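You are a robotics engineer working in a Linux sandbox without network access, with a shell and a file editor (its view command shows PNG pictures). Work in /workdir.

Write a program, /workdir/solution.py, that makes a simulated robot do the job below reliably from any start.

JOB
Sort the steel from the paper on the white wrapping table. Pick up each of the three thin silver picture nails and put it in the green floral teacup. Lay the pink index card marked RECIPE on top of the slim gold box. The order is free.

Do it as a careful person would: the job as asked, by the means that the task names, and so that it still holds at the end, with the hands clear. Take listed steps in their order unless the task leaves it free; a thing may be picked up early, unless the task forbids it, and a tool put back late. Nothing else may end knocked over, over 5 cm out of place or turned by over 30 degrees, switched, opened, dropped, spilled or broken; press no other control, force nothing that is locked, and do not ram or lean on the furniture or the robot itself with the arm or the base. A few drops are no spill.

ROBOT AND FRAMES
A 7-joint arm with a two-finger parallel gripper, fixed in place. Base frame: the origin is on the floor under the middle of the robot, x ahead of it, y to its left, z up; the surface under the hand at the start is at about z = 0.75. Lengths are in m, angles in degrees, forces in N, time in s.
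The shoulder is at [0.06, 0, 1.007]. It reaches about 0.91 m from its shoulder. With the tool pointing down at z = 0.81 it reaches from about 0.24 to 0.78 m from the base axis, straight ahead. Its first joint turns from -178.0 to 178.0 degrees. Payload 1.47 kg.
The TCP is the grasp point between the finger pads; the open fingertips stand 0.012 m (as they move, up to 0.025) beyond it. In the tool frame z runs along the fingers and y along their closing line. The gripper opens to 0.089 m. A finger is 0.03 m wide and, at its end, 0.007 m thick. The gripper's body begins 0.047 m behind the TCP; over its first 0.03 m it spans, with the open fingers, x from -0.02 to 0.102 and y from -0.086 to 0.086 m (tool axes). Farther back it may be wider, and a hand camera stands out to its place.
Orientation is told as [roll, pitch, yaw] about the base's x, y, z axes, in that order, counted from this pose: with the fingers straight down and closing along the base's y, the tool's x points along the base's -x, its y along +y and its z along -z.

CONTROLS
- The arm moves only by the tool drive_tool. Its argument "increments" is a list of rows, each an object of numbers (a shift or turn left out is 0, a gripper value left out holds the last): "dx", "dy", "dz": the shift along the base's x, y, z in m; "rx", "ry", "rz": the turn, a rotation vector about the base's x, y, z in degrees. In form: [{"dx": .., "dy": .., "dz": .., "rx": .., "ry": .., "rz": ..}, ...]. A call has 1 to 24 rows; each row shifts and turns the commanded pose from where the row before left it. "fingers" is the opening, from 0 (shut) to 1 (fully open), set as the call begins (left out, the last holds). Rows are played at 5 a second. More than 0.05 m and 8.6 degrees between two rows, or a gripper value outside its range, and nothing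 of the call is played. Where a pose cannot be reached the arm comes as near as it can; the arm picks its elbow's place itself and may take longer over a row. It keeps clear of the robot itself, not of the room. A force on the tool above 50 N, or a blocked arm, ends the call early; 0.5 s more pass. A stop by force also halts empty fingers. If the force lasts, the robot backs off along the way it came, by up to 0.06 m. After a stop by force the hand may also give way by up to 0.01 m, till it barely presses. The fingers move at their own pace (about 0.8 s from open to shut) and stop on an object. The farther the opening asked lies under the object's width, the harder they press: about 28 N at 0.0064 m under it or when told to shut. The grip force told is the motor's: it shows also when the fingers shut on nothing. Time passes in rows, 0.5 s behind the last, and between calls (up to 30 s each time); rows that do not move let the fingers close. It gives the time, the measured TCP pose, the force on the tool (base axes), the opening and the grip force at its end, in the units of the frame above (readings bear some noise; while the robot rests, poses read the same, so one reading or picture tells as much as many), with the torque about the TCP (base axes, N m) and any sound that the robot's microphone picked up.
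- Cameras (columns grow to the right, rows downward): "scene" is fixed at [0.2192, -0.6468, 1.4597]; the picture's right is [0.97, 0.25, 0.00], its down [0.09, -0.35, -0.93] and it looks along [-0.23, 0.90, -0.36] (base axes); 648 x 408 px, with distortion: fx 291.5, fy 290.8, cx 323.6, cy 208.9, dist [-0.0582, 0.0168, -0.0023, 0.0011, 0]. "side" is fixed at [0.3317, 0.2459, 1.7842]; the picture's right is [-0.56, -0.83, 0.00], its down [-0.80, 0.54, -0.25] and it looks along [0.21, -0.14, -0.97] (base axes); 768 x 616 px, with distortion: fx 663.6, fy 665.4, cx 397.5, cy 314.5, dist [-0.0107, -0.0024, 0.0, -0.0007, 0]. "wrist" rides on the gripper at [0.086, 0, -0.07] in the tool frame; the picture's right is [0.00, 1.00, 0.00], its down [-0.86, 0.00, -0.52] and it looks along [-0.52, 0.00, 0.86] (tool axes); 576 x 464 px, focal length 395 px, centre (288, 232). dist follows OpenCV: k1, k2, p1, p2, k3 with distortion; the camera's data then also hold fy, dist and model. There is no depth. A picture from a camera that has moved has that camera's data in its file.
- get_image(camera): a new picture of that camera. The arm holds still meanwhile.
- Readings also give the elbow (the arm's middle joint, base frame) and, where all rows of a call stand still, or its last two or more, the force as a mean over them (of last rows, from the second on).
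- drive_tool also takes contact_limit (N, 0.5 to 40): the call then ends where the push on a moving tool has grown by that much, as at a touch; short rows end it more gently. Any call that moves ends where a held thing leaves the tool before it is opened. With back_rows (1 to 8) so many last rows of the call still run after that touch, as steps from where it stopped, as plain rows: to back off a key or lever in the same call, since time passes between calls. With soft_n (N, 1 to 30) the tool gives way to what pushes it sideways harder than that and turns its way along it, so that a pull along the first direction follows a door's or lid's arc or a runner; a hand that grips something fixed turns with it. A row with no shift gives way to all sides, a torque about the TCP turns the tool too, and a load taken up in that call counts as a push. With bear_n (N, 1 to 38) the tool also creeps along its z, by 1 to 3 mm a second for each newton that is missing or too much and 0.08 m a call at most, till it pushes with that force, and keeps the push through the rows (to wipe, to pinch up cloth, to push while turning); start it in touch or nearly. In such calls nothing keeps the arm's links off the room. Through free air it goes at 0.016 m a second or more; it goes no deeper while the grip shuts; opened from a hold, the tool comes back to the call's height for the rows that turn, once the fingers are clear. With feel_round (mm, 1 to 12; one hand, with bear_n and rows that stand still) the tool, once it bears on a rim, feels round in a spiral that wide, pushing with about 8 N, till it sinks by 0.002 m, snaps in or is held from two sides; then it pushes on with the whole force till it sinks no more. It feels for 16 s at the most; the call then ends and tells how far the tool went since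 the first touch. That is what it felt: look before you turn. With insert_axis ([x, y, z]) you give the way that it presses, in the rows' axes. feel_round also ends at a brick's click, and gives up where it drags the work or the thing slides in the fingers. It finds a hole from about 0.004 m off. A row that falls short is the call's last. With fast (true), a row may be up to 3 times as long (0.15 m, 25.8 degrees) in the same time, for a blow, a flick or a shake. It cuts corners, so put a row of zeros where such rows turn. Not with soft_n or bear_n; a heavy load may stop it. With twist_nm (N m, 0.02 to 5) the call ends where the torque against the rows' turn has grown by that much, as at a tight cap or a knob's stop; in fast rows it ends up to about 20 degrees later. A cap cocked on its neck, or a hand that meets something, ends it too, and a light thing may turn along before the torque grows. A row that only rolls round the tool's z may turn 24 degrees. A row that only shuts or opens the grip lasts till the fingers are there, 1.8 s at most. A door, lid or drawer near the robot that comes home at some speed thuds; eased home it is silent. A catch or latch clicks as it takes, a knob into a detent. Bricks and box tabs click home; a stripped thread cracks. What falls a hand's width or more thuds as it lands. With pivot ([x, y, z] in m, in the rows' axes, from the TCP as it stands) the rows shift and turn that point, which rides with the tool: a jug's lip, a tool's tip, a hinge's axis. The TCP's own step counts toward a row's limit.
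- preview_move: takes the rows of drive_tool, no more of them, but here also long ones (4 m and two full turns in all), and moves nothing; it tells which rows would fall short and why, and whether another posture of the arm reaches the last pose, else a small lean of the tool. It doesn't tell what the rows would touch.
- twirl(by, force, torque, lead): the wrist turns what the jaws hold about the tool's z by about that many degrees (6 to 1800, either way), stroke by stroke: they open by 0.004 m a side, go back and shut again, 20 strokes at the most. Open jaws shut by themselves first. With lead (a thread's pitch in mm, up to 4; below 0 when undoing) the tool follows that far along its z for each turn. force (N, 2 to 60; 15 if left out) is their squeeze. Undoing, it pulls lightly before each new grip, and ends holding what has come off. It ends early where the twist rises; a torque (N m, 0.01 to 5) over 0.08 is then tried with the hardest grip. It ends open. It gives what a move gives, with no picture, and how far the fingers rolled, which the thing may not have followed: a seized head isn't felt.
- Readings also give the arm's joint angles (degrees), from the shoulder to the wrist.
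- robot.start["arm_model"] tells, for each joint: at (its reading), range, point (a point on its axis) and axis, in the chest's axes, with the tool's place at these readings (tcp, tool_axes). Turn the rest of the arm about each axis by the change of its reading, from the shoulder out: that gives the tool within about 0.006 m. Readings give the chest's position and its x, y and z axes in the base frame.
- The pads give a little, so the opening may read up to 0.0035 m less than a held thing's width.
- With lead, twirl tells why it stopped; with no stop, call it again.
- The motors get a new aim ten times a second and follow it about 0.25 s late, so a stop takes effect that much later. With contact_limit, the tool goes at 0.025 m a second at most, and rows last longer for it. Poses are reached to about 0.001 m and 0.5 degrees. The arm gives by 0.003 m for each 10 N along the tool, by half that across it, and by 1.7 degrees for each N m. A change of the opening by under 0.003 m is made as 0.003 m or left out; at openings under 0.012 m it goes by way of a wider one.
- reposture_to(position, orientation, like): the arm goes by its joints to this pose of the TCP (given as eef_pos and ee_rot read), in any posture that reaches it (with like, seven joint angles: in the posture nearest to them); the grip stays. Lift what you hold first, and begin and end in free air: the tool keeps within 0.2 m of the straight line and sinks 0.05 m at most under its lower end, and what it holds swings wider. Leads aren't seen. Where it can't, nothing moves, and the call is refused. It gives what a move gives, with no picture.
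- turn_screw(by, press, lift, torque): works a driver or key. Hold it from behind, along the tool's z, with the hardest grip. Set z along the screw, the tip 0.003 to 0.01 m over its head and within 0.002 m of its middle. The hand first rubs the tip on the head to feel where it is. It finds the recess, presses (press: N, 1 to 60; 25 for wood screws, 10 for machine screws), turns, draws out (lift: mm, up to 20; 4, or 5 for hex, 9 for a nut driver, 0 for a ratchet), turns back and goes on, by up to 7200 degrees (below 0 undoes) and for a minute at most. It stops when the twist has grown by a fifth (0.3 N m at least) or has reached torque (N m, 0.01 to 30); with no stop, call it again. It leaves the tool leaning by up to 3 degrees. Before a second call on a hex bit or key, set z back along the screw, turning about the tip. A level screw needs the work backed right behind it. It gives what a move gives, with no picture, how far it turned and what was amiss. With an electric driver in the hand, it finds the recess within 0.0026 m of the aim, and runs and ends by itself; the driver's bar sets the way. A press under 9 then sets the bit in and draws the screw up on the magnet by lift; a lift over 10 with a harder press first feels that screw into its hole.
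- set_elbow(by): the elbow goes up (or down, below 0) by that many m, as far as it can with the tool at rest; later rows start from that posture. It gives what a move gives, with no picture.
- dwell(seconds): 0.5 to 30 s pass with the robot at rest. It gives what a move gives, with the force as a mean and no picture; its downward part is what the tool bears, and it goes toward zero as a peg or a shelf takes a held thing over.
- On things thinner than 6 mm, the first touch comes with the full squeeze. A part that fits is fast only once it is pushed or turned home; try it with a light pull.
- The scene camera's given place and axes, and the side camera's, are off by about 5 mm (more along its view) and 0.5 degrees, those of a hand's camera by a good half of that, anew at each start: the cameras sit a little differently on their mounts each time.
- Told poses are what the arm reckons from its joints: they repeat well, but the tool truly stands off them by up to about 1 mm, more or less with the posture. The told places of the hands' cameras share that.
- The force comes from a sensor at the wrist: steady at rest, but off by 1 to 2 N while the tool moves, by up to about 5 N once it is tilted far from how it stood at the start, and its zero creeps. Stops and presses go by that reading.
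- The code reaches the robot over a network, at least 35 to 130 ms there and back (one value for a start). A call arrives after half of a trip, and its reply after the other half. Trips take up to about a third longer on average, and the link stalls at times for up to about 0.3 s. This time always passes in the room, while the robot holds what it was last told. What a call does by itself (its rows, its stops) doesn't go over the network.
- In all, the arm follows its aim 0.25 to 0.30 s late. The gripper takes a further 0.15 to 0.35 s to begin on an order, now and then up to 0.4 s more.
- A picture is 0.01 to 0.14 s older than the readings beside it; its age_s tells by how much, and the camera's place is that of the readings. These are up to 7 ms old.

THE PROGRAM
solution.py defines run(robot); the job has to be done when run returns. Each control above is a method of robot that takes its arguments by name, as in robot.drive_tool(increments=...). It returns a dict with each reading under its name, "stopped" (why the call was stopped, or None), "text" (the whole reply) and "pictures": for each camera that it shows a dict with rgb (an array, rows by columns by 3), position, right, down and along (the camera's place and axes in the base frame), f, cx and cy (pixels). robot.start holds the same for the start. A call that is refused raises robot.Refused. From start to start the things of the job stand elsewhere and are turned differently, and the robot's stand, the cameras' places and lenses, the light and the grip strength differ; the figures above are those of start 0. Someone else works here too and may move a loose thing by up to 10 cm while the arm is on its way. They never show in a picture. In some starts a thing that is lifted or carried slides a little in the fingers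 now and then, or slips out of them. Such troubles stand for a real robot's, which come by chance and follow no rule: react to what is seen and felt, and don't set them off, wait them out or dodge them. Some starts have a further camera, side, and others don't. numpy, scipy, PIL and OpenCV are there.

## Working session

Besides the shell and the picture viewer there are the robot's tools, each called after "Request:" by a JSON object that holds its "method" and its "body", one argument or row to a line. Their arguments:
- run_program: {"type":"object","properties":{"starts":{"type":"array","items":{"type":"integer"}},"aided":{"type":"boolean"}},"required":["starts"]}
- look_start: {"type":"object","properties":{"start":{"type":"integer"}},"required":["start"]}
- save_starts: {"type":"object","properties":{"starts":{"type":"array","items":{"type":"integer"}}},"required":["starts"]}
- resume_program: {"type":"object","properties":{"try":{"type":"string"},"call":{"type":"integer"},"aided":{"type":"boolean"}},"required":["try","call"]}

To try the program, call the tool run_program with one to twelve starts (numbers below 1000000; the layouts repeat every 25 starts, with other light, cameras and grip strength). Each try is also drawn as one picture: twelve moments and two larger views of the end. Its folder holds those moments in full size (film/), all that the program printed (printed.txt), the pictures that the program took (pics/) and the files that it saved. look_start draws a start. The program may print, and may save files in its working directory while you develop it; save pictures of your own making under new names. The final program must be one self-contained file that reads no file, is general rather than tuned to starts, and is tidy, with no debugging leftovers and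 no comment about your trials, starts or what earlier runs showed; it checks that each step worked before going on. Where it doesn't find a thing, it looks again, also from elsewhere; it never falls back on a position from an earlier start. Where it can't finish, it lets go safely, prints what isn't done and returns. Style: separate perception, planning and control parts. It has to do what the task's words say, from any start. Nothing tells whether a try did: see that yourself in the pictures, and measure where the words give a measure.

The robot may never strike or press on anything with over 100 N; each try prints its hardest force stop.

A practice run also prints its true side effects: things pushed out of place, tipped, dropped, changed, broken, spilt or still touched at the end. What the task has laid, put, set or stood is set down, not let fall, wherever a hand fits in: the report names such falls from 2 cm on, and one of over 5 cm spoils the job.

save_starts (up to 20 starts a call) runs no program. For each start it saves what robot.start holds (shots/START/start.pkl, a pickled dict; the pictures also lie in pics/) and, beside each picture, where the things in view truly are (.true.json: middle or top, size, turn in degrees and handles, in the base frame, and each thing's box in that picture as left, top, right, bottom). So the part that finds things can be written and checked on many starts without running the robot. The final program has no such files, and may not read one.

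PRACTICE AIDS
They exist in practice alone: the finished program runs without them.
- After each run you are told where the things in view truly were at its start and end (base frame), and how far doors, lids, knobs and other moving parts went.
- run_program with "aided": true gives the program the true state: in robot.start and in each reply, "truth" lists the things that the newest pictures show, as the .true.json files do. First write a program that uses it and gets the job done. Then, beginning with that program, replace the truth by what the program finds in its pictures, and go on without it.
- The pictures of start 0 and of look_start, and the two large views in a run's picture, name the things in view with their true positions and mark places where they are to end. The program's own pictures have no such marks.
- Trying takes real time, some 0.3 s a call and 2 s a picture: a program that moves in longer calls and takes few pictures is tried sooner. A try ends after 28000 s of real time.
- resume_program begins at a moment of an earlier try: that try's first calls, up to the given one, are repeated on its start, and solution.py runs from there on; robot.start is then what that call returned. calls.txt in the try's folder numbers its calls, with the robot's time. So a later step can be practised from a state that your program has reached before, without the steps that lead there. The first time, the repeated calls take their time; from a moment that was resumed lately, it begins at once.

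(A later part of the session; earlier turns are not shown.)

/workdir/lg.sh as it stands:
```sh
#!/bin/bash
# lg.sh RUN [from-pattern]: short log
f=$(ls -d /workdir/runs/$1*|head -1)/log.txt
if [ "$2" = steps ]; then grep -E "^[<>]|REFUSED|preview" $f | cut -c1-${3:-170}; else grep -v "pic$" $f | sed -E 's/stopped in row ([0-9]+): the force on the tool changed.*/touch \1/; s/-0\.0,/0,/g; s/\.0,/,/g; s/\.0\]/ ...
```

Request:
{"method": "run_program", "body": {
  "starts": [125,126,127,128,129,130,131,132,133,134,135,136],
  "aided": true
}}

```text
start 125: the program ran to its end; ended at 237 s after 145 calls; force stops 0; side effects: none; picture: runs/015_start125/film.png
truly, at the start (base frame, m): picture nail middle [0.532, 0.297, 0.752], turned -114.0 degrees; floral teacup middle [0.345, 0.11, 0.778], turned -52.0 degrees; picture nail middle [0.687, 0.055, 0.752], turned 42.0 degrees; picture nail middle [0.446, 0.286, 0.752], turned -47.0 degrees; index card middle [0.319, 0.294, 0.751], turned -75.0 degrees; slim gold box middle [0.795, 0.043, 0.758], turned -54.0 degrees; wooden gift tag middle [0.6, 0.35, 0.752], turned -90.0 degrees; wooden gift tag middle [0.6, 0.41, 0.752], turned -84.0 degrees; leather key fob middle [0.59, 0.48, 0.752], turned -95.0 degrees
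truly, at the end (base frame, m): picture nail middle [0.336, 0.118, 0.764], turned -160.0 degrees; floral teacup middle [0.345, 0.11, 0.778], turned -52.0 degrees; picture nail middle [0.337, 0.118, 0.759], turned 25.0 degrees; picture nail middle [0.34, 0.11, 0.781], turned -93.0 degrees; index card middle [0.792, 0.059, 0.767], turned -53.0 degrees; slim gold box middle [0.795, 0.043, 0.758], turned -54.0 degrees; ballpoint pen middle [0.751, -0.084, 0.833], turned -52.0 degrees; invoice middle [0.76, -0.125, 0.75], its own corners [[0.815, -0.016, 0.75], [0.677, -0.036, 0.75], [0.705, -0.234, 0.75], [0.843, -0.214, 0.75]], 100% lying open; pack of paper napkins middle [0.762, -0.251, 0.889], turned -115.0 degrees; sleeve of brass eyelets middle [0.79, 0.295, 0.756], turned 180.0 degrees; ballpoint pen middle [1.01, -0.02, 0.756], turned -20.0 degrees; sleeve of brass eyelets middle [0.79, 0.325, 0.756], turned 180.0 degrees; large gift box lid middle [0.795, -0.315, 0.812], turned -126.0 degrees; small gift box lid middle [0.77, -0.338, 0.872], turned -112.0 degrees; medium gift box lid middle [0.762, -0.335, 0.849], turned -114.0 degrees; medium gift box middle [0.762, -0.335, 0.841], turned -114.0 degrees
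truly, parts that move: eyelet press ram slides from 0 (shut) to 42 (open) mm: -0 at the start, -0 to -0 on the way, -0 at the end; eyelet press lever turns from 0 (shut) to 62 (open) degrees: -0 at the start, -0 to -0 on the way, -0 at the end
Done: the nails are in the cup and the card lies on the gold box.

start 126: the program ran to its end; ended at 249 s after 155 calls; force stops 0; side effects: none; picture: runs/015_start126/film.png
truly, at the start (base frame, m): picture nail middle [0.593, 0.199, 0.752], turned 41.0 degrees; floral teacup middle [0.337, 0.028, 0.778], turned 103.0 degrees; picture nail middle [0.392, 0.202, 0.752], turned -86.0 degrees; picture nail middle [0.764, 0.208, 0.752], turned -32.0 degrees; index card middle [0.355, 0.497, 0.751], turned 71.0 degrees; slim gold box middle [0.795, 0.043, 0.758], turned -54.0 degrees; ballpoint pen middle [0.75, -0.085, 0.833], turned -52.0 degrees
truly, at the end (base frame, m): picture nail middle [0.341, 0.015, 0.765], turned -7.0 degrees; floral teacup middle [0.337, 0.028, 0.778], turned 103.0 degrees; picture nail middle [0.341, 0.017, 0.759], turned 175.0 degrees; picture nail middle [0.329, 0.023, 0.782], turned 8.0 degrees; index card middle [0.793, 0.06, 0.767], turned 127.0 degrees; slim gold box middle [0.795, 0.043, 0.758], turned -54.0 degrees; ballpoint pen middle [0.75, -0.085, 0.833], turned -52.0 degrees; invoice middle [0.76, -0.125, 0.75], its own corners [[0.815, -0.017, 0.75], [0.677, -0.036, 0.75], [0.705, -0.234, 0.75], [0.843, -0.215, 0.75]], 100% lying open; pack of paper napkins middle [0.762, -0.251, 0.889], turned -115.0 degrees; sleeve of brass eyelets middle [0.79, 0.295, 0.756], turned 180.0 degrees; ballpoint pen middle [1.01, -0.02, 0.756], turned -20.0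 degrees; sleeve of brass eyelets middle [0.79, 0.325, 0.756], turned 180.0 degrees; large gift box lid middle [0.795, -0.315, 0.812], turned -126.0 degrees; small gift box lid middle [0.77, -0.338, 0.872], turned -112.0 degrees; medium gift box lid middle [0.762, -0.335, 0.849], turned -114.0 degrees; small gift box middle [0.77, -0.338, 0.866], turned -112.0 degrees
truly, parts that move: eyelet press ram slides from 0 (shut) to 42 (open) mm: -0 at the start, -0 to -0 on the way, -0 at the end; eyelet press lever turns from 0 (shut) to 62 (open) degrees: -0 at the start, -0 to -0 on the way, -0 at the end
Done: the nails are in the cup and the card lies on the gold box.

start 127: the program ran to its end; ended at 357 s after 226 calls; force stops 0; side effects: none; picture: runs/015_start127/film.png
truly, at the start (base frame, m): picture nail middle [0.382, 0.267, 0.752], turned 128.0 degrees; floral teacup middle [0.364, 0.163, 0.778], turned -165.0 degrees; picture nail middle [0.265, 0.277, 0.752], turned -117.0 degrees; picture nail middle [0.485, 0.198, 0.752], turned 146.0 degrees; index card middle [0.305, 0.546, 0.751], turned 141.0 degrees; slim gold box middle [0.745, 0.143, 0.758], turned -54.0 degrees
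truly, at the end (base frame, m): picture nail middle [0.378, 0.167, 0.765], turned 25.0 degrees; floral teacup middle [0.364, 0.163, 0.778], turned -165.0 degrees; picture nail middle [0.377, 0.166, 0.759], turned -161.0 degrees; picture nail middle [0.379, 0.159, 0.781], turned 123.0 degrees; index card middle [0.745, 0.158, 0.767], turned 126.0 degrees; slim gold box middle [0.745, 0.143, 0.758], turned -54.0 degrees; ballpoint pen middle [0.701, 0.016, 0.833], turned -52.0 degrees; invoice middle [0.71, -0.025, 0.75], its own corners [[0.765, 0.083, 0.75], [0.627, 0.064, 0.75], [0.655, -0.134, 0.75], [0.793, -0.115, 0.75]], 100% lying open; pack of paper napkins middle [0.712, -0.151, 0.889], turned -115.0 degrees; sleeve of brass eyelets middle [0.74, 0.395, 0.756], turned 180.0 degrees; ballpoint pen middle [0.96, 0.08, 0.756], turned -20.0 degrees; sleeve of brass eyelets middle [0.74, 0.425, 0.756], turned 180.0 degrees; large gift box lid middle [0.745, -0.215, 0.812], turned -126.0 degrees; small gift box lid middle [0.72, -0.238, 0.872], turned -112.0 degrees; medium gift box lid middle [0.712, -0.235, 0.849], turned -114.0 degrees; small gift box middle [0.72, -0.238, 0.866], turned -112.0 degrees
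truly, parts that move: eyelet press ram slides from 0 (shut) to 42 (open) mm: -0 at the start, -0 to -0 on the way, -0 at the end; eyelet press lever turns from 0 (shut) to 62 (open) degrees: -0 at the start, -0 to -0 on the way, -0 at the end
Setback: it slipped out of the fingers
Done: the nails are in the cup and the card lies on the gold box.

start 128: the program ran to its end; ended at 283 s after 172 calls; force stops 0; side effects: none; picture: runs/015_start128/film.png
truly, at the start (base frame, m): picture nail middle [0.566, 0.207, 0.752], turned 73.0 degrees; floral teacup middle [0.264, 0.224, 0.778], turned -91.0 degrees; picture nail middle [0.476, 0.182, 0.752], turned -122.0 degrees; picture nail middle [0.464, 0.347, 0.752], turned 2.0 degrees; index card middle [0.352, 0.397, 0.751], turned 103.0 degrees; slim gold box middle [0.745, 0.193, 0.758], turned -54.0 degrees
truly, at the end (base frame, m): picture nail middle [0.266, 0.236, 0.765], turned 49.0 degrees; floral teacup middle [0.264, 0.224, 0.778], turned -91.0 degrees; picture nail middle [0.265, 0.237, 0.759], turned -127.0 degrees; picture nail middle [0.267, 0.228, 0.782], turned -63.0 degrees; index card middle [0.741, 0.213, 0.767], turned 126.0 degrees; slim gold box middle [0.745, 0.193, 0.758], turned -54.0 degrees; ballpoint pen middle [0.701, 0.066, 0.833], turned -52.0 degrees; invoice middle [0.71, 0.025, 0.75], its own corners [[0.765, 0.133, 0.75], [0.627, 0.114, 0.75], [0.655, -0.084, 0.75], [0.793, -0.065, 0.75]], 100% lying open; pack of paper napkins middle [0.712, -0.101, 0.889], turned -115.0 degrees; ballpoint pen middle [0.96, 0.13, 0.756], turned -20.0 degrees; sleeve of brass eyelets middle [0.74, 0.445, 0.756], turned 180.0 degrees; sleeve of brass eyelets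 middle [0.74, 0.475, 0.756], turned 180.0 degrees; large gift box lid middle [0.745, -0.165, 0.812], turned -126.0 degrees; small gift box lid middle [0.72, -0.188, 0.872], turned -112.0 degrees; medium gift box lid middle [0.712, -0.185, 0.849], turned -114.0 degrees; medium gift box middle [0.712, -0.185, 0.841], turned -114.0 degrees
truly, parts that move: eyelet press ram slides from 0 (shut) to 42 (open) mm: -0 at the start, -0 to -0 on the way, -0 at the end; eyelet press lever turns from 0 (shut) to 62 (open) degrees: -0 at the start, -0 to -0 on the way, -0 at the end
Done: the nails are in the cup and the card lies on the gold box.

start 129: the program ran to its end; ended at 199 s after 130 calls; force stops 0; side effects: none; picture: runs/015_start129/film.png
truly, at the start (base frame, m): picture nail middle [0.479, 0.102, 0.752], turned 112.0 degrees; floral teacup middle [0.411, -0.032, 0.778], turned -152.0 degrees; picture nail middle [0.443, 0.362, 0.752], turned 132.0 degrees; picture nail middle [0.568, 0.116, 0.752], turned 123.0 degrees; index card middle [0.298, 0.261, 0.751], turned -175.0 degrees; slim gold box middle [0.795, -0.007, 0.758], turned -54.0 degrees; wooden gift tag middle [0.6, 0.3, 0.752], turned -90.0 degrees; wooden gift tag middle [0.6, 0.36, 0.752], turned -84.0 degrees; leather key fob middle [0.59, 0.43, 0.752], turned -95.0 degrees; wooden gift tag middle [0.71, 0.33, 0.752], turned -78.0 degrees; sleeve of brass eyelets middle [0.79, 0.245, 0.756], turned 180.0 degrees
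truly, at the end (base frame, m): picture nail middle [0.417, -0.025, 0.764], turned 171.0 degrees; floral teacup middle [0.411, -0.032, 0.778], turned -152.0 degrees; picture nail middle [0.419, -0.023, 0.76], turned 177.0 degrees; picture nail middle [0.42, -0.035, 0.782], turned 87.0 degrees; index card middle [0.787, 0.014, 0.767], turned 127.0 degrees; slim gold box middle [0.795, -0.007, 0.758], turned -54.0 degrees; ballpoint pen middle [0.75, -0.135, 0.833], turned -52.0 degrees; invoice middle [0.76, -0.175, 0.75], its own corners [[0.815, -0.067, 0.75], [0.677, -0.086, 0.75], [0.705, -0.284, 0.75], [0.843, -0.265, 0.75]], 100% lying open; pack of paper napkins middle [0.762, -0.301, 0.889], turned -115.0 degrees; sleeve of brass eyelets middle [0.79, 0.245, 0.756], turned 180.0 degrees; ballpoint pen middle [1.01, -0.07, 0.756], turned -20.0 degrees; sleeve of brass eyelets middle [0.79, 0.275, 0.756], turned 180.0 degrees; large gift box lid middle [0.795, -0.365, 0.812], turned -126.0 degrees; small gift box lid middle [0.77, -0.388, 0.872], turned -112.0 degrees; medium gift box lid middle [0.762, -0.385, 0.849], turned -114.0 degrees; small gift box middle [0.77, -0.388, 0.866], turned -112.0 degrees
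truly, parts that move: eyelet press ram slides from 0 (shut) to 42 (open) mm: -0 at the start, -0 to -0 on the way, -0 at the end; eyelet press lever turns from 0 (shut) to 62 (open) degrees: -0 at the start, -0 to -0 on the way, -0 at the end
Done: the nails are in the cup and the card lies on the gold box.

start 130: the program ran to its end; ended at 216 s after 150 calls; force stops 0; side effects: none; picture: runs/015_start130/film.png
truly, at the start (base frame, m): picture nail middle [0.757, 0.147, 0.752], turned 162.0 degrees; floral teacup middle [0.405, 0.195, 0.778], turned -153.0 degrees; picture nail middle [0.3, 0.199, 0.752], turned 38.0 degrees; picture nail middle [0.582, 0.085, 0.752], turned -80.0 degrees; index card middle [0.282, 0.424, 0.751], turned -163.0 degrees; slim gold box middle [0.745, 0.043, 0.758], turned -54.0 degrees; wooden gift tag middle [0.55, 0.41, 0.752], turned -84.0 degrees; leather key fob middle [0.54, 0.48, 0.752], turned -95.0 degrees; badge blank middle [0.5, 0.57, 0.753], turned 180.0 degrees; wooden gift tag middle [0.55, 0.35, 0.752], turned -90.0 degrees
truly, at the end (base frame, m): picture nail middle [0.419, 0.2, 0.765], turned -158.0 degrees; floral teacup middle [0.407, 0.196, 0.778], turned -157.0 degrees; picture nail middle [0.418, 0.201, 0.759], turned 26.0 degrees; picture nail middle [0.423, 0.194, 0.781], turned -55.0 degrees; index card middle [0.743, 0.06, 0.767], turned 127.0 degrees; slim gold box middle [0.745, 0.043, 0.758], turned -54.0 degrees; ballpoint pen middle [0.7, -0.084, 0.833], turned -52.0 degrees; invoice middle [0.71, -0.125, 0.75], its own corners [[0.765, -0.017, 0.75], [0.627, -0.036, 0.75], [0.655, -0.234, 0.75], [0.793, -0.215, 0.75]], 100% lying open; pack of paper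 napkins middle [0.712, -0.251, 0.889], turned -115.0 degrees; sleeve of brass eyelets middle [0.74, 0.295, 0.756], turned 180.0 degrees; ballpoint pen middle [0.96, -0.02, 0.756], turned -20.0 degrees; sleeve of brass eyelets middle [0.74, 0.325, 0.756], turned 180.0 degrees; large gift box lid middle [0.745, -0.315, 0.812], turned -126.0 degrees; small gift box lid middle [0.72, -0.338, 0.872], turned -112.0 degrees; medium gift box lid middle [0.712, -0.335, 0.849], turned -114.0 degrees; small gift box middle [0.72, -0.338, 0.866], turned -112.0 degrees
truly, parts that move: eyelet press ram slides from 0 (shut) to 42 (open) mm: -0 at the start, -0 to -0 on the way, -0 at the end; eyelet press lever turns from 0 (shut) to 62 (open) degrees: -0 at the start, -0 to -0 on the way, -0 at the end
Setback: a nail is no longer where it was
Setback: a nail is no longer where it was
Done: the nails are in the cup and the card lies on the gold box.

start 131: the program ran to its end; ended at 238 s after 145 calls; force stops 0; side effects: none; picture: runs/015_start131/film.png
truly, at the start (base frame, m): picture nail middle [0.496, 0.247, 0.752], turned -155.0 degrees; floral teacup middle [0.39, 0.085, 0.778], turned 161.0 degrees; picture nail middle [0.416, 0.386, 0.752], turned -125.0 degrees; picture nail middle [0.581, 0.067, 0.752], turned -160.0 degrees; index card middle [0.297, 0.352, 0.751], turned -147.0 degrees; slim gold box middle [0.795, -0.007, 0.758], turned -54.0 degrees; ballpoint pen middle [0.75, -0.135, 0.833], turned -52.0 degrees; pack of paper napkins middle [0.762, -0.301, 0.889], turned -115.0 degrees
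truly, at the end (base frame, m): picture nail middle [0.402, 0.082, 0.765], turned -159.0 degrees; floral teacup middle [0.39, 0.085, 0.778], turned 161.0 degrees; picture nail middle [0.4, 0.08, 0.759], turned -129.0 degrees; picture nail middle [0.403, 0.073, 0.782], turned 106.0 degrees; index card middle [0.786, 0.014, 0.767], turned -56.0 degrees; slim gold box middle [0.795, -0.007, 0.758], turned -54.0 degrees; ballpoint pen middle [0.75, -0.135, 0.833], turned -52.0 degrees; invoice middle [0.76, -0.175, 0.75], its own corners [[0.815, -0.067, 0.75], [0.677, -0.086, 0.75], [0.705, -0.284, 0.75], [0.843, -0.265, 0.75]], 100% lying open; pack of paper napkins middle [0.762, -0.301, 0.889], turned -115.0 degrees; sleeve of brass eyelets middle [0.79, 0.245, 0.756], turned 180.0 degrees; ballpoint pen middle [1.01, -0.07, 0.756], turned -20.0 degrees; sleeve of brass eyelets middle [0.79, 0.275, 0.756], turned 180.0 degrees; large gift box lid middle [0.795, -0.365, 0.812], turned -126.0 degrees; small gift box lid middle [0.77, -0.388, 0.872], turned -112.0 degrees; medium gift box lid middle [0.762, -0.385, 0.849], turned -114.0 degrees; small gift box middle [0.77, -0.388, 0.866], turned -112.0 degrees
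truly, parts that move: eyelet press ram slides from 0 (shut) to 42 (open) mm: -0 at the start, -0 to -0 on the way, -0 at the end; eyelet press lever turns from 0 (shut) to 62 (open) degrees: -0 at the start, -0 to -0 on the way, -0 at the end
Done: the nails are in the cup and the card lies on the gold box.

start 132: the program ran to its end; ended at 332 s after 237 calls; force stops 0; side effects: teacup tipped; teacup was pushed out of place; picture: runs/015_start132/film.png
truly, at the start (base frame, m): picture nail middle [0.514, 0.322, 0.752], turned -107.0 degrees; floral teacup middle [0.601, 0.099, 0.778], turned -157.0 degrees; picture nail middle [0.583, 0.01, 0.752], turned -49.0 degrees; picture nail middle [0.44, 0.107, 0.752], turned 141.0 degrees; index card middle [0.572, 0.217, 0.751], turned -4.0 degrees; slim gold box middle [0.795, -0.007, 0.758], turned -54.0 degrees; wooden gift tag middle [0.6, 0.3, 0.752], turned -90.0 degrees; wooden gift tag middle [0.6, 0.36, 0.752], turned -84.0 degrees
truly, at the end (base frame, m): picture nail middle [0.623, 0.106, 0.777], turned 175.0 degrees; floral teacup middle [0.603, 0.097, 0.778], turned -165.0 degrees; picture nail middle [0.624, 0.102, 0.772], turned 9.0 degrees; picture nail middle [0.59, 0.077, 0.779], turned 56.0 degrees; index card middle [0.79, 0.016, 0.767], turned -54.0 degrees; slim gold box middle [0.795, -0.007, 0.758], turned -54.0 degrees; ballpoint pen middle [0.75, -0.135, 0.833], turned -52.0 degrees; invoice middle [0.76, -0.175, 0.75], its own corners [[0.815, -0.067, 0.75], [0.677, -0.086, 0.75], [0.705, -0.284, 0.75], [0.843, -0.265, 0.75]], 100% lying open; pack of paper napkins middle [0.762, -0.301, 0.889], turned -115.0 degrees; sleeve of brass eyelets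 middle [0.79, 0.245, 0.756], turned 180.0 degrees; ballpoint pen middle [1.01, -0.07, 0.756], turned -20.0 degrees; sleeve of brass eyelets middle [0.79, 0.275, 0.756], turned 180.0 degrees; large gift box lid middle [0.795, -0.365, 0.812], turned -126.0 degrees; small gift box lid middle [0.77, -0.388, 0.872], turned -112.0 degrees; medium gift box lid middle [0.762, -0.385, 0.849], turned -114.0 degrees; wooden gift tag middle [0.71, 0.33, 0.752], turned -78.0 degrees
truly, parts that move: eyelet press ram slides from 0 (shut) to 42 (open) mm: -0 at the start, -0 to -0 on the way, -0 at the end; eyelet press lever turns from 0 (shut) to 62 (open) degrees: -0 at the start, -0 to -0 on the way, -0 at the end
Setback: a nail is no longer where it was
Setback: a nail is no longer where it was
Setback: the nail came down beside the cup
Setback: a nail is no longer where it was
Setback: the nail came down beside the cup
Setback: a nail is no longer where it was
Setback: the fingers did not land on the bare table
Setback: a nail is no longer where it was
Not done: 2 of the nails are not known to be in the cup.

start 133: the program ran to its end; ended at 224 s after 153 calls; force stops 0; side effects: none; picture: runs/015_start133/film.png
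truly, at the start (base frame, m): picture nail middle [0.417, 0.272, 0.752], turned 63.0 degrees; floral teacup middle [0.449, 0.023, 0.778], turned -84.0 degrees; picture nail middle [0.372, 0.109, 0.752], turned -55.0 degrees; picture nail middle [0.354, -0.016, 0.752], turned 158.0 degrees; index card middle [0.265, 0.313, 0.751], turned -146.0 degrees; slim gold box middle [0.745, -0.007, 0.758], turned -54.0 degrees; pack of paper napkins middle [0.712, -0.301, 0.889], turned -115.0 degrees; glue blister card middle [0.645, -0.452, 0.886], turned -116.0 degrees; ballpoint pen middle [0.7, -0.134, 0.833], turned -52.0 degrees; small gift box lid middle [0.72, -0.388, 0.872], turned -112.0 degrees; medium gift box lid middle [0.712, -0.385, 0.849], turned -114.0 degrees; small gift box middle [0.72, -0.388, 0.866], turned -112.0 degrees; medium gift box middle [0.712, -0.385, 0.841], turned -114.0 degrees; large gift box lid middle [0.745, -0.365, 0.812], turned -126.0 degrees; invoice middle [0.71, -0.175, 0.75], its own corners [[0.765, -0.067, 0.75], [0.627, -0.086, 0.75], [0.655, -0.284, 0.75], [0.793, -0.265, 0.75]], 100% lying open
truly, at the end (base frame, m): picture nail middle [0.449, 0.035, 0.765], turned 6.0 degrees; floral teacup middle [0.449, 0.023, 0.778], turned -84.0 degrees; picture nail middle [0.449, 0.034, 0.76], turned 6.0 degrees; picture nail middle [0.448, 0.026, 0.781], turned 95.0 degrees; index card middle [0.735, -0.004, 0.767], turned 125.0 degrees; slim gold box middle [0.745, -0.007, 0.758], turned -54.0 degrees; ballpoint pen middle [0.698, -0.138, 0.833], turned -51.0 degrees; invoice middle [0.71, -0.175, 0.75], its own corners [[0.765, -0.067, 0.75], [0.627, -0.086, 0.75], [0.655, -0.284, 0.75], [0.793, -0.265, 0.75]], 100%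 lying open; pack of paper napkins middle [0.713, -0.306, 0.889], turned -115.0 degrees; sleeve of brass eyelets middle [0.74, 0.245, 0.756], turned 180.0 degrees; ballpoint pen middle [0.96, -0.07, 0.756], turned -20.0 degrees; sleeve of brass eyelets middle [0.74, 0.275, 0.756], turned 180.0 degrees; wooden gift tag middle [0.55, 0.3, 0.752], turned -90.0 degrees; wooden gift tag middle [0.66, 0.33, 0.752], turned -78.0 degrees; large gift box lid middle [0.745, -0.37, 0.812], turned -127.0 degrees; medium gift box lid middle [0.712, -0.39, 0.849], turned -114.0 degrees
truly, parts that move: eyelet press ram slides from 0 (shut) to 42 (open) mm: -0 at the start, -0 to -0 on the way, -0 at the end
Done: the nails are in the cup and the card lies on the gold box.

start 134: the program ran to its end; ended at 233 s after 145 calls; force stops 0; side effects: none; picture: runs/015_start134/film.png
truly, at the start (base frame, m): picture nail middle [0.465, 0.214, 0.752], turned -124.0 degrees; floral teacup middle [0.343, 0.274, 0.778], turned 72.0 degrees; picture nail middle [0.363, 0.059, 0.752], turned -121.0 degrees; picture nail middle [0.804, 0.174, 0.752], turned 119.0 degrees; index card middle [0.481, 0.42, 0.751], turned 93.0 degrees; slim gold box middle [0.795, 0.043, 0.758], turned -54.0 degrees; wooden gift tag middle [0.6, 0.35, 0.752], turned -90.0 degrees; wooden gift tag middle [0.6, 0.41, 0.752], turned -84.0 degrees; leather key fob middle [0.59, 0.48, 0.752], turned -95.0 degrees; wooden gift tag middle [0.71, 0.38, 0.752], turned -78.0 degrees; badge blank middle [0.55, 0.57, 0.753], turned -180.0 degrees; leather key fob middle [0.7, 0.48, 0.752], turned -95.0 degrees; badge blank middle [0.625, 0.56, 0.753], turned -150.0 degrees; sleeve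 of brass eyelets middle [0.79, 0.295, 0.756], turned 180.0 degrees; sleeve of brass eyelets middle [0.79, 0.325, 0.756], turned 180.0 degrees
truly, at the end (base frame, m): picture nail middle [0.339, 0.265, 0.765], turned -141.0 degrees; floral teacup middle [0.343, 0.274, 0.778], turned 72.0 degrees; picture nail middle [0.34, 0.264, 0.759], turned -143.0 degrees; picture nail middle [0.336, 0.261, 0.787], turned -143.0 degrees; index card middle [0.789, 0.067, 0.767], turned 128.0 degrees; slim gold box middle [0.795, 0.043, 0.758], turned -54.0 degrees; ballpoint pen middle [0.751, -0.084, 0.833], turned -52.0 degrees; invoice middle [0.76, -0.125, 0.75], its own corners [[0.815, -0.016, 0.75], [0.677, -0.036, 0.75], [0.705, -0.234, 0.75], [0.843, -0.214, 0.75]], 100% lying open; pack of paper napkins middle [0.762, -0.251, 0.889], turned -115.0 degrees; sleeve of brass eyelets middle [0.79, 0.295, 0.756], turned 180.0 degrees; ballpoint pen middle [1.01, -0.02, 0.756], turned -20.0 degrees; sleeve of brass eyelets middle [0.79, 0.325, 0.756], turned 180.0 degrees; large gift box lid middle [0.795, -0.315, 0.812], turned -126.0 degrees; small gift box lid middle [0.77, -0.338, 0.872], turned -112.0 degrees; medium gift box lid middle [0.762, -0.335, 0.849], turned -114.0 degrees; small gift box middle [0.77, -0.338, 0.866], turned -112.0 degrees
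truly, parts that move: eyelet press ram slides from 0 (shut) to 42 (open) mm: -0 at the start, -0 to -0 on the way, -0 at the end; eyelet press lever turns from 0 (shut) to 62 (open) degrees: -0 at the start, -0 to -0 on the way, -0 at the end
Done: the nails are in the cup and the card lies on the gold box.

start 135: the program ran to its end; ended at 220 s after 145 calls; force stops 0; side effects: none; picture: runs/015_start135/film.png
truly, at the start (base frame, m): picture nail middle [0.451, 0.523, 0.752], turned -171.0 degrees; floral teacup middle [0.287, 0.137, 0.778], turned -16.0 degrees; picture nail middle [0.221, 0.356, 0.752], turned -63.0 degrees; picture nail middle [0.576, 0.35, 0.752], turned 154.0 degrees; index card middle [0.407, 0.432, 0.751], turned 176.0 degrees; slim gold box middle [0.745, 0.143, 0.758], turned -54.0 degrees; ballpoint pen middle [0.701, 0.016, 0.833], turned -52.0 degrees; pack of paper napkins middle [0.712, -0.151, 0.889], turned -115.0 degrees; invoice middle [0.71, -0.025, 0.75], its own corners [[0.765, 0.083, 0.75], [0.627, 0.064, 0.75], [0.655, -0.134, 0.75], [0.793, -0.115, 0.75]], 100% lying open; small gift box lid middle [0.72, -0.238, 0.872], turned -112.0 degrees; medium gift box lid middle [0.712, -0.235, 0.849], turned -114.0 degrees
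truly, at the end (base frame, m): picture nail middle [0.279, 0.14, 0.765], turned -153.0 degrees; floral teacup middle [0.287, 0.137, 0.778], turned -16.0 degrees; picture nail middle [0.276, 0.142, 0.759], turned -152.0 degrees; picture nail middle [0.276, 0.131, 0.781], turned 94.0 degrees; index card middle [0.746, 0.158, 0.767], turned 128.0 degrees; slim gold box middle [0.745, 0.143, 0.758], turned -54.0 degrees; ballpoint pen middle [0.701, 0.016, 0.833], turned -52.0 degrees; invoice middle [0.71, -0.025, 0.75], its own corners [[0.765, 0.083, 0.75], [0.627, 0.064, 0.75], [0.655, -0.134, 0.75], [0.793, -0.115, 0.75]], 100% lying open; pack of paper napkins middle [0.712, -0.151, 0.889], turned -115.0 degrees; sleeve of brass eyelets middle [0.74, 0.395, 0.756], turned 180.0 degrees; ballpoint pen middle [0.96, 0.08, 0.756], turned -20.0 degrees; sleeve of brass eyelets middle [0.74, 0.425, 0.756], turned 180.0 degrees; large gift box lid middle [0.745, -0.215, 0.812], turned -126.0 degrees; small gift box lid middle [0.72, -0.238, 0.872], turned -112.0 degrees; medium gift box lid middle [0.712, -0.235, 0.849], turned -114.0 degrees; small gift box middle [0.72, -0.238, 0.866], turned -112.0 degrees
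truly, parts that move: eyelet press ram slides from 0 (shut) to 42 (open) mm: -0 at the start, -0 to -0 on the way, -0 at the end; eyelet press lever turns from 0 (shut) to 62 (open) degrees: -0 at the start, -0 to -0 on the way, -0 at the end
Done: the nails are in the cup and the card lies on the gold box.

start 136: the program ran to its end; ended at 269 s after 196 calls; force stops 0; side effects: none; picture: runs/015_start136/film.png
truly, at the start (base frame, m): picture nail middle [0.694, 0.279, 0.752], turned -134.0 degrees; floral teacup middle [0.291, 0.111, 0.778], turned 50.0 degrees; picture nail middle [0.487, 0.426, 0.752], turned 129.0 degrees; picture nail middle [0.378, 0.153, 0.752], turned -92.0 degrees; index card middle [0.261, 0.449, 0.751], turned 52.0 degrees; slim gold box middle [0.745, 0.093, 0.758], turned -54.0 degrees; ballpoint pen middle [0.701, -0.034, 0.833], turned -52.0 degrees; pack of paper napkins middle [0.712, -0.201, 0.889], turned -115.0 degrees; small gift box lid middle [0.72, -0.288, 0.872], turned -112.0 degrees; glue blister card middle [0.645, -0.352, 0.886], turned -116.0 degrees; medium gift box lid middle [0.712, -0.285, 0.849], turned -114.0 degrees; invoice middle [0.71, -0.075, 0.75], its own corners [[0.765, 0.033, 0.75], [0.627, 0.014, 0.75], [0.655, -0.184, 0.75], [0.793, -0.165, 0.75]], 100% lying open; small gift box middle [0.72, -0.288, 0.866], turned -112.0 degrees; medium gift box middle [0.712, -0.285, 0.841], turned -114.0 degrees; large gift box lid middle [0.745, -0.265, 0.812], turned -126.0 degrees
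truly, at the end (base frame, m): picture nail middle [0.281, 0.101, 0.765], turned -169.0 degrees; floral teacup middle [0.291, 0.111, 0.778], turned 50.0 degrees; picture nail middle [0.283, 0.1, 0.759], turned -98.0 degrees; picture nail middle [0.283, 0.095, 0.783], turned 85.0 degrees; index card middle [0.734, 0.097, 0.767], turned -54.0 degrees; slim gold box middle [0.745, 0.093, 0.758], turned -54.0 degrees; ballpoint pen middle [0.702, -0.039, 0.834], turned -52.0 degrees; invoice middle [0.71, -0.075, 0.75], its own corners [[0.765, 0.034, 0.75], [0.627, 0.015, 0.75], [0.654, -0.183, 0.75], [0.793, -0.164, 0.75]], 100% lying open; pack of paper napkins middle [0.714, -0.207, 0.889], turned -115.0 degrees; sleeve of brass eyelets middle [0.74, 0.345, 0.756], turned 180.0 degrees; ballpoint pen middle [0.96, 0.03, 0.756], turned -20.0 degrees; sleeve of brass eyelets middle [0.74, 0.375, 0.756], turned 180.0 degrees; large gift box lid middle [0.746, -0.27, 0.812], turned -127.0 degrees; small gift box lid middle [0.721, -0.293, 0.872], turned -112.0 degrees; medium gift box lid middle [0.713, -0.29, 0.849], turned -114.0 degrees; small gift box middle [0.721, -0.293, 0.866], turned -112.0 degrees
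truly, parts that move: eyelet press ram slides from 0 (shut) to 42 (open) mm: -0 at the start, -0 to -0 on the way, -0 at the end; eyelet press lever turns from 0 (shut) to 62 (open) degrees: -0 at the start, -0 to -0 on the way, -0 at the end
Setback: a nail is no longer where it was
Setback: a nail is no longer where it was
Setback: a nail is no longer where it was
Setback: a nail is no longer where it was
Done: the nails are in the cup and the card lies on the gold box.
```

```bash
cd /workdir
./lg.sh 015_start132 170 | sed -n 10,100p | grep -v "^       T"; grep "^< survey" runs/015_start132/log.txt | cut -c1-520
```

```text
15    t18 7  [0.5791, 0.2643, 1.0258] [0, 31, -153] F [0.3, -0.1, 0.2] w 0.089 q [32, 0, -5, 120, 1, 29, 0]  
17    t21 7  [0.4017, 0.471, 1.0255] [0, 31, -126] F [0.6, -0.2, 0.2] w 0.089 q [44, 0, 10, 119, 0, 30, 0]  
< survey {'cup': ([0.614, 0.103], 200, 0.078, 0.04), 'box': ([0.797, -0.008], -53.6, 0.125, 0.886), 'card': ([0.573, 0.217], -3.9, 0.127, 0.966), 'edge': ([0.235, 0.443],
> look_for_nail [([0.694, -0.231], 67.5, 0.04, 0.111)]
19    t30 19  [0.6418, -0.211, 0.9547] [0, 31, 160] F [-0.1, 0.1, 0.1] w 0.089 q [5, 13, -25, 117, 14, 21, -10]  
20    t31 reposture_to  [0.6416, -0.2107, 0.9551] [-1, 31, 160] F [-0.1, 0, 0] w 0.089 q [-20, 12, 0, 117, 1, 20, 0]  
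22    t32 1  [0.6374, -0.2096, 0.9742] [0, 31, 160] F [0, -0.2, -0.1] w 0.089 q [-20, 10, 0, 117, 1, 22, -1]  
24    t34 1  [0.643, -0.2132, 0.9569] [0, 31, 160] F [0, -0.2, -0.1] w 0.089 q [-19, 12, -1, 117, -1, 20, 1]  
< look_for_nail RAISED Setback('a nail is no longer where it was')
> recover []
> look_for_nail [([0.694, -0.231], 67.5, 0.04, 0.111)]
26    t35 1  [0.6416, -0.2099, 0.9562] [0, 31, 160] F [0.2, -0.1, 0.1] w 0.089 q [-20, 12, 0, 117, 0, 21, 0]  
28    t36 1  [0.6373, -0.2104, 0.9749] [0, 31, 160] F [0, 0, 0] w 0.089 q [-20, 10, -1, 117, 0, 23, 0]  
30    t37 1  [0.6439, -0.2115, 0.9564] [0, 31, 160] F [-0.1, -0.1, 0.1] w 0.089 q [-19, 12, -1, 117, 0, 20, 0]  
< look_for_nail RAISED Setback('a nail is no longer where it was')
> recover []
> look_for_nail [([0.583, 0.008], -47, 0.042, 0.065)]
32    t39 7  [0.5263, 0.0073, 0.915] [0, 31, -179] F [0.1, -0.1, 0] w 0.089 q [-6, -11, 8, 151, 7, 8, -5]  
< look_for_nail ([0.584, 0.009], -48.5, 0.044, 0.06)
> pick_nail [([0.584, 0.009], -48.5, 0.044, 0.06)]
35    t42 10 {'fingers': 0.28} [0.584, 0.0094, 0.8054] [0, 0, 131] F [-0.3, -0.1, 0.1] w 0.0253 q [-15, 24, 17, 115, -10, 42, 56]  
36    t44 7 {'contact_limit': 3.0} [0.584, 0.0095, 0.7753] [0, 0, 132] F [-0.1, -0.3, 0.9] w 0.0253 q [-15, 28, 17, 116, -13, 38, 58] touch 7
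37    t46 1 {'fingers': 0.0} [0.5839, 0.0095, 0.7753] [0, 0, 132] F [0.1, 0, 0.2] w 0.0038 q [-15, 28, 17, 116, -13, 38, 58]  
38    t47 4  [0.5828, 0.0103, 0.8049] [0, 0, 132] F [-0.1, -0.2, -0.2] w 0.0038 q [-16, 24, 18, 116, -11, 42, 57]  
< pick_nail ([0.584, 0.009, 0.775, -48.537, 0, 0], 0.28, [0, 0, 0.023])
> lower_into_cup [([0.584, 0.009], -48.5, 0.044, 0.06)]
> look_for ['cup']
39    t50 11  [0.5576, 0.0919, 0.9153] [0, 31, -170] F [0.1, -0.2, -0.1] w 0.0038 q [-11, -3, 22, 143, 7, 9, -6]  
< look_for (([0.613, 0.104], None, 0.078, 0.053), ([0.573, 0.217], -3.9, 0.127, 0.966))
42    t52 6  [0.6138, 0.1044, 0.8545] [0, 0, -169] F [-0.1, 0.1, 0.1] w 0.0038 q [-7, 26, 20, 103, -12, 52, 8]  
44    t55 12 {'contact_limit': 2.5} [0.6132, 0.103, 0.7948] [0, 0, -169] F [0.1, -0.1, 0] w 0.0038 q [-8, 32, 20, 105, -15, 45, 9]  
46    t57 1 {'fingers': 0.17} [0.613, 0.1032, 0.7948] [0, 0, -169] F [0.1, -0.1, 0.2] w 0.0147 q [-8, 32, 20, 105, -15, 45, 9]  
47    t58 5  [0.6128, 0.1025, 0.8548] [0, 0, -169] F [-0.1, -0.2, 0.2] w 0.0147 q [-9, 26, 22, 104, -12, 53, 7]  
> look_for ['cup']
48    t60 5 {'fingers': 1.0} [0.5584, 0.0935, 0.9155] [0, 31, -170] F [0, -0.2, -0.2] w 0.089 q [-14, -3, 26, 143, 6, 9, -5]  
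49    t62 reposture_to  [0.5587, 0.0933, 0.9153] [0, 31, -170] F [0, 0, 0] w 0.089 q [0, -3, 11, 143, 3, 9, -2]  
< look_for (([0.613, 0.104], 205, 0.078, 0.051), ([0.573, 0.217], -3.9, 0.127, 0.966))
> recover []
> look_for_nail [([0.583, 0.008], -47, 0.042, 0.065)]
51    t63 3  [0.5267, 0.0085, 0.9162] [0, 31, -179] F [0.2, 0.2, 0] w 0.089 q [-4, -11, 6, 151, 6, 8, -4]  
53    t65 2  [0.522, 0.0071, 0.9759] [0, 31, -179] F [0, 0.2, 0.1] w 0.089 q [-5, -19, 6, 148, 4, 20, -2]  
55    t66 3  [0.5293, 0.0075, 0.8848] [0, 31, -179] F [0.2, 0, -0.2] w 0.089 q [-5, -5, 7, 152, 3, 1, -2]  
< look_for_nail RAISED Setback('a nail is no longer where it was')
> recover []
> look_for_nail [([0.515, 0.323], 72.7, 0.053, 0.054)]
57    t68 7  [0.4686, 0.29, 0.9162] [0, 31, -144] F [-0.1, -0.1, 0.2] w 0.089 q [15, -4, 21, 144, 6, 9, -5]  
< look_for_nail ([0.514, 0.322], 72.9, 0.051, 0.065)
> pick_nail [([0.514, 0.322], 72.9, 0.051, 0.065)]
60    t71 9 {'fingers': 0.28} [0.5143, 0.3221, 0.8053] [0, 0, -107] F [0, 0, 0.2] w 0.0253 q [21, 29, 16, 107, -11, 46, -30]  
61    t73 7 {'contact_limit': 3.0} [0.5141, 0.3216, 0.7751] [0, 0, -108] F [-0.4, -0.4, 1] w 0.0253 q [21, 32, 15, 107, -12, 42, -29] touch 7
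62    t74 1 {'fingers': 0.0} [0.514, 0.3216, 0.7751] [0, 0, -108] F [-0.1, -0.1, 0.1] w 0.0038 q [21, 32, 15, 107, -12, 42, -29]  
63    t76 4  [0.5138, 0.3221, 0.8051] [0, 0, -108] F [0.1, -0.1, -0.1] w 0.0038 q [21, 29, 16, 107, -11, 46, -30]  
< pick_nail ([0.514, 0.322, 0.775, 72.869, 0, 0], 0.28, [0, 0, 0.023])
> lower_into_cup [([0.514, 0.322], 72.9, 0.051, 0.065)]
> look_for ['cup']
64    t79 13  [0.5577, 0.0917, 0.9165] [0, 31, -169] F [-0.1, 0, -0.1] w 0.0038 q [-1, -4, 12, 144, 5, 9, -4]  
< look_for (([0.613, 0.104], None, 0.078, 0.054), ([0.573, 0.217], -3.9, 0.127, 0.966))
67    t81 6  [0.6127, 0.1047, 0.8536] [0, 0, -170] F [-0.1, -0.2, 0.3] w 0.0038 q [1, 25, 11, 104, -6, 52, 4]  
69    t84 12 {'contact_limit': 2.5} [0.6127, 0.1046, 0.7928] [0, 0, -170] F [0, 0.1, 0.2] w 0.0038 q [2, 31, 10, 106, -7, 44, 5]  
71    t86 1 {'fingers': 0.17} [0.6126, 0.1046, 0.7937] [0, 0, -169] F [-0.1, -0.1, 0.2] w 0.0147 q [2, 31, 10, 106, -7, 44, 5]  
72    t87 5  [0.6128, 0.1051, 0.8533] [0, 0, -169] F [0.1, -0.2, 0] w 0.0147 q [1, 25, 11, 104, -6, 52, 4]  
> look_for ['cup']
73    t89 5 {'fingers': 1.0} [0.5575, 0.0933, 0.9158] [0, 31, -170] F [0.1, -0.1, 0.3] w 0.089 q [-1, -3, 12, 144, 3, 9, -2]  
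< look_for (([0.613, 0.104], 205, 0.078, 0.051), ([0.573, 0.217], -3.9, 0.127, 0.966))
> recover []
> look_for_nail [([0.515, 0.323], 72.7, 0.053, 0.054)]
75    t91 5  [0.468, 0.2898, 0.9162] [0, 31, -145] F [0, -0.2, 0.1] w 0.089 q [13, -5, 24, 145, 7, 9, -6]  
77    t92 2  [0.4652, 0.2872, 0.9754] [0, 31, -145] F [-0.2, -0.2, 0.1] w 0.089 q [14, -13, 21, 141, 12, 20, -9]  
79    t94 3  [0.471, 0.2915, 0.8858] [0, 31, -145] F [0.1, -0.3, 0] w 0.089 q [11, 1, 24, 145, -2, 3, 2]  
< survey {'cup': ([0.614, 0.103], 200.0, 0.078, 0.04), 'box': ([0.797, -0.008], -53.6, 0.125, 0.886), 'card': ([0.573, 0.217], -3.9, 0.127, 0.966), 'edge': ([0.235, 0.443], -0.0, 0.36, 259.0), 'nails': [([0.694, -0.231], 67.5, 0.04, 0.111), ([0.441, 0.106], -38.8, 0.074, 0.067), ([0.583, 0.008], -47.0, 0.042, 0.065), ([0.515, 0.323], 72.7, 0.053, 0.054)], 'cal': [-0.0033, 0.0022, -0.0031]}
< survey {'cup': ([0.613, 0.105], 205.0, 0.078, 0.053), 'box': ([0.797, -0.008], -53.7, 0.125, 0.86), 'card': ([0.574, 0.217], -4.3, 0.127, 0.965), 'edge': ([0.231, 0.413], -0.0, 0.246, 137.0), 'nails': [], 'cal': [-0.0033, 0.0022, -0.0031]}
< survey {'cup': ([0.613, 0.104], 205.0, 0.078, 0.049), 'box': ([0.797, -0.005], -54.0, 0.125, 0.824), 'card': ([0.573, 0.218], -4.1, 0.127, 0.853), 'edge': ([0.233, 0.45], -0.0, 0.36, 314.0), 'nails': [], 'cal': [-0.0033, 0.0022, -0.0031]}
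< survey {'cup': ([0.614, 0.103], 200.0, 0.078, 0.041), 'box': ([0.797, -0.008], -53.4, 0.125, 0.884), 'card': ([0.574, 0.217], -3.9, 0.127, 0.956), 'edge': ([0.235, 0.443], -0.0, 0.36, 255.0), 'nails': [([0.589, 0.12], 65.4, 0.041, 0.054)], 'cal': [-0.0033, 0.0022, -0.0031]}
< survey {'cup': ([0.593, 0.096], 190.0, 0.078, 0.014), 'box': ([0.797, -0.008], -53.8, 0.125, 0.862), 'card': ([0.574, 0.217], -4.1, 0.127, 0.965), 'edge': ([0.231, 0.413], -0.0, 0.248, 140.0), 'nails': [], 'cal': [-0.0033, 0.0022, -0.0031]}
```

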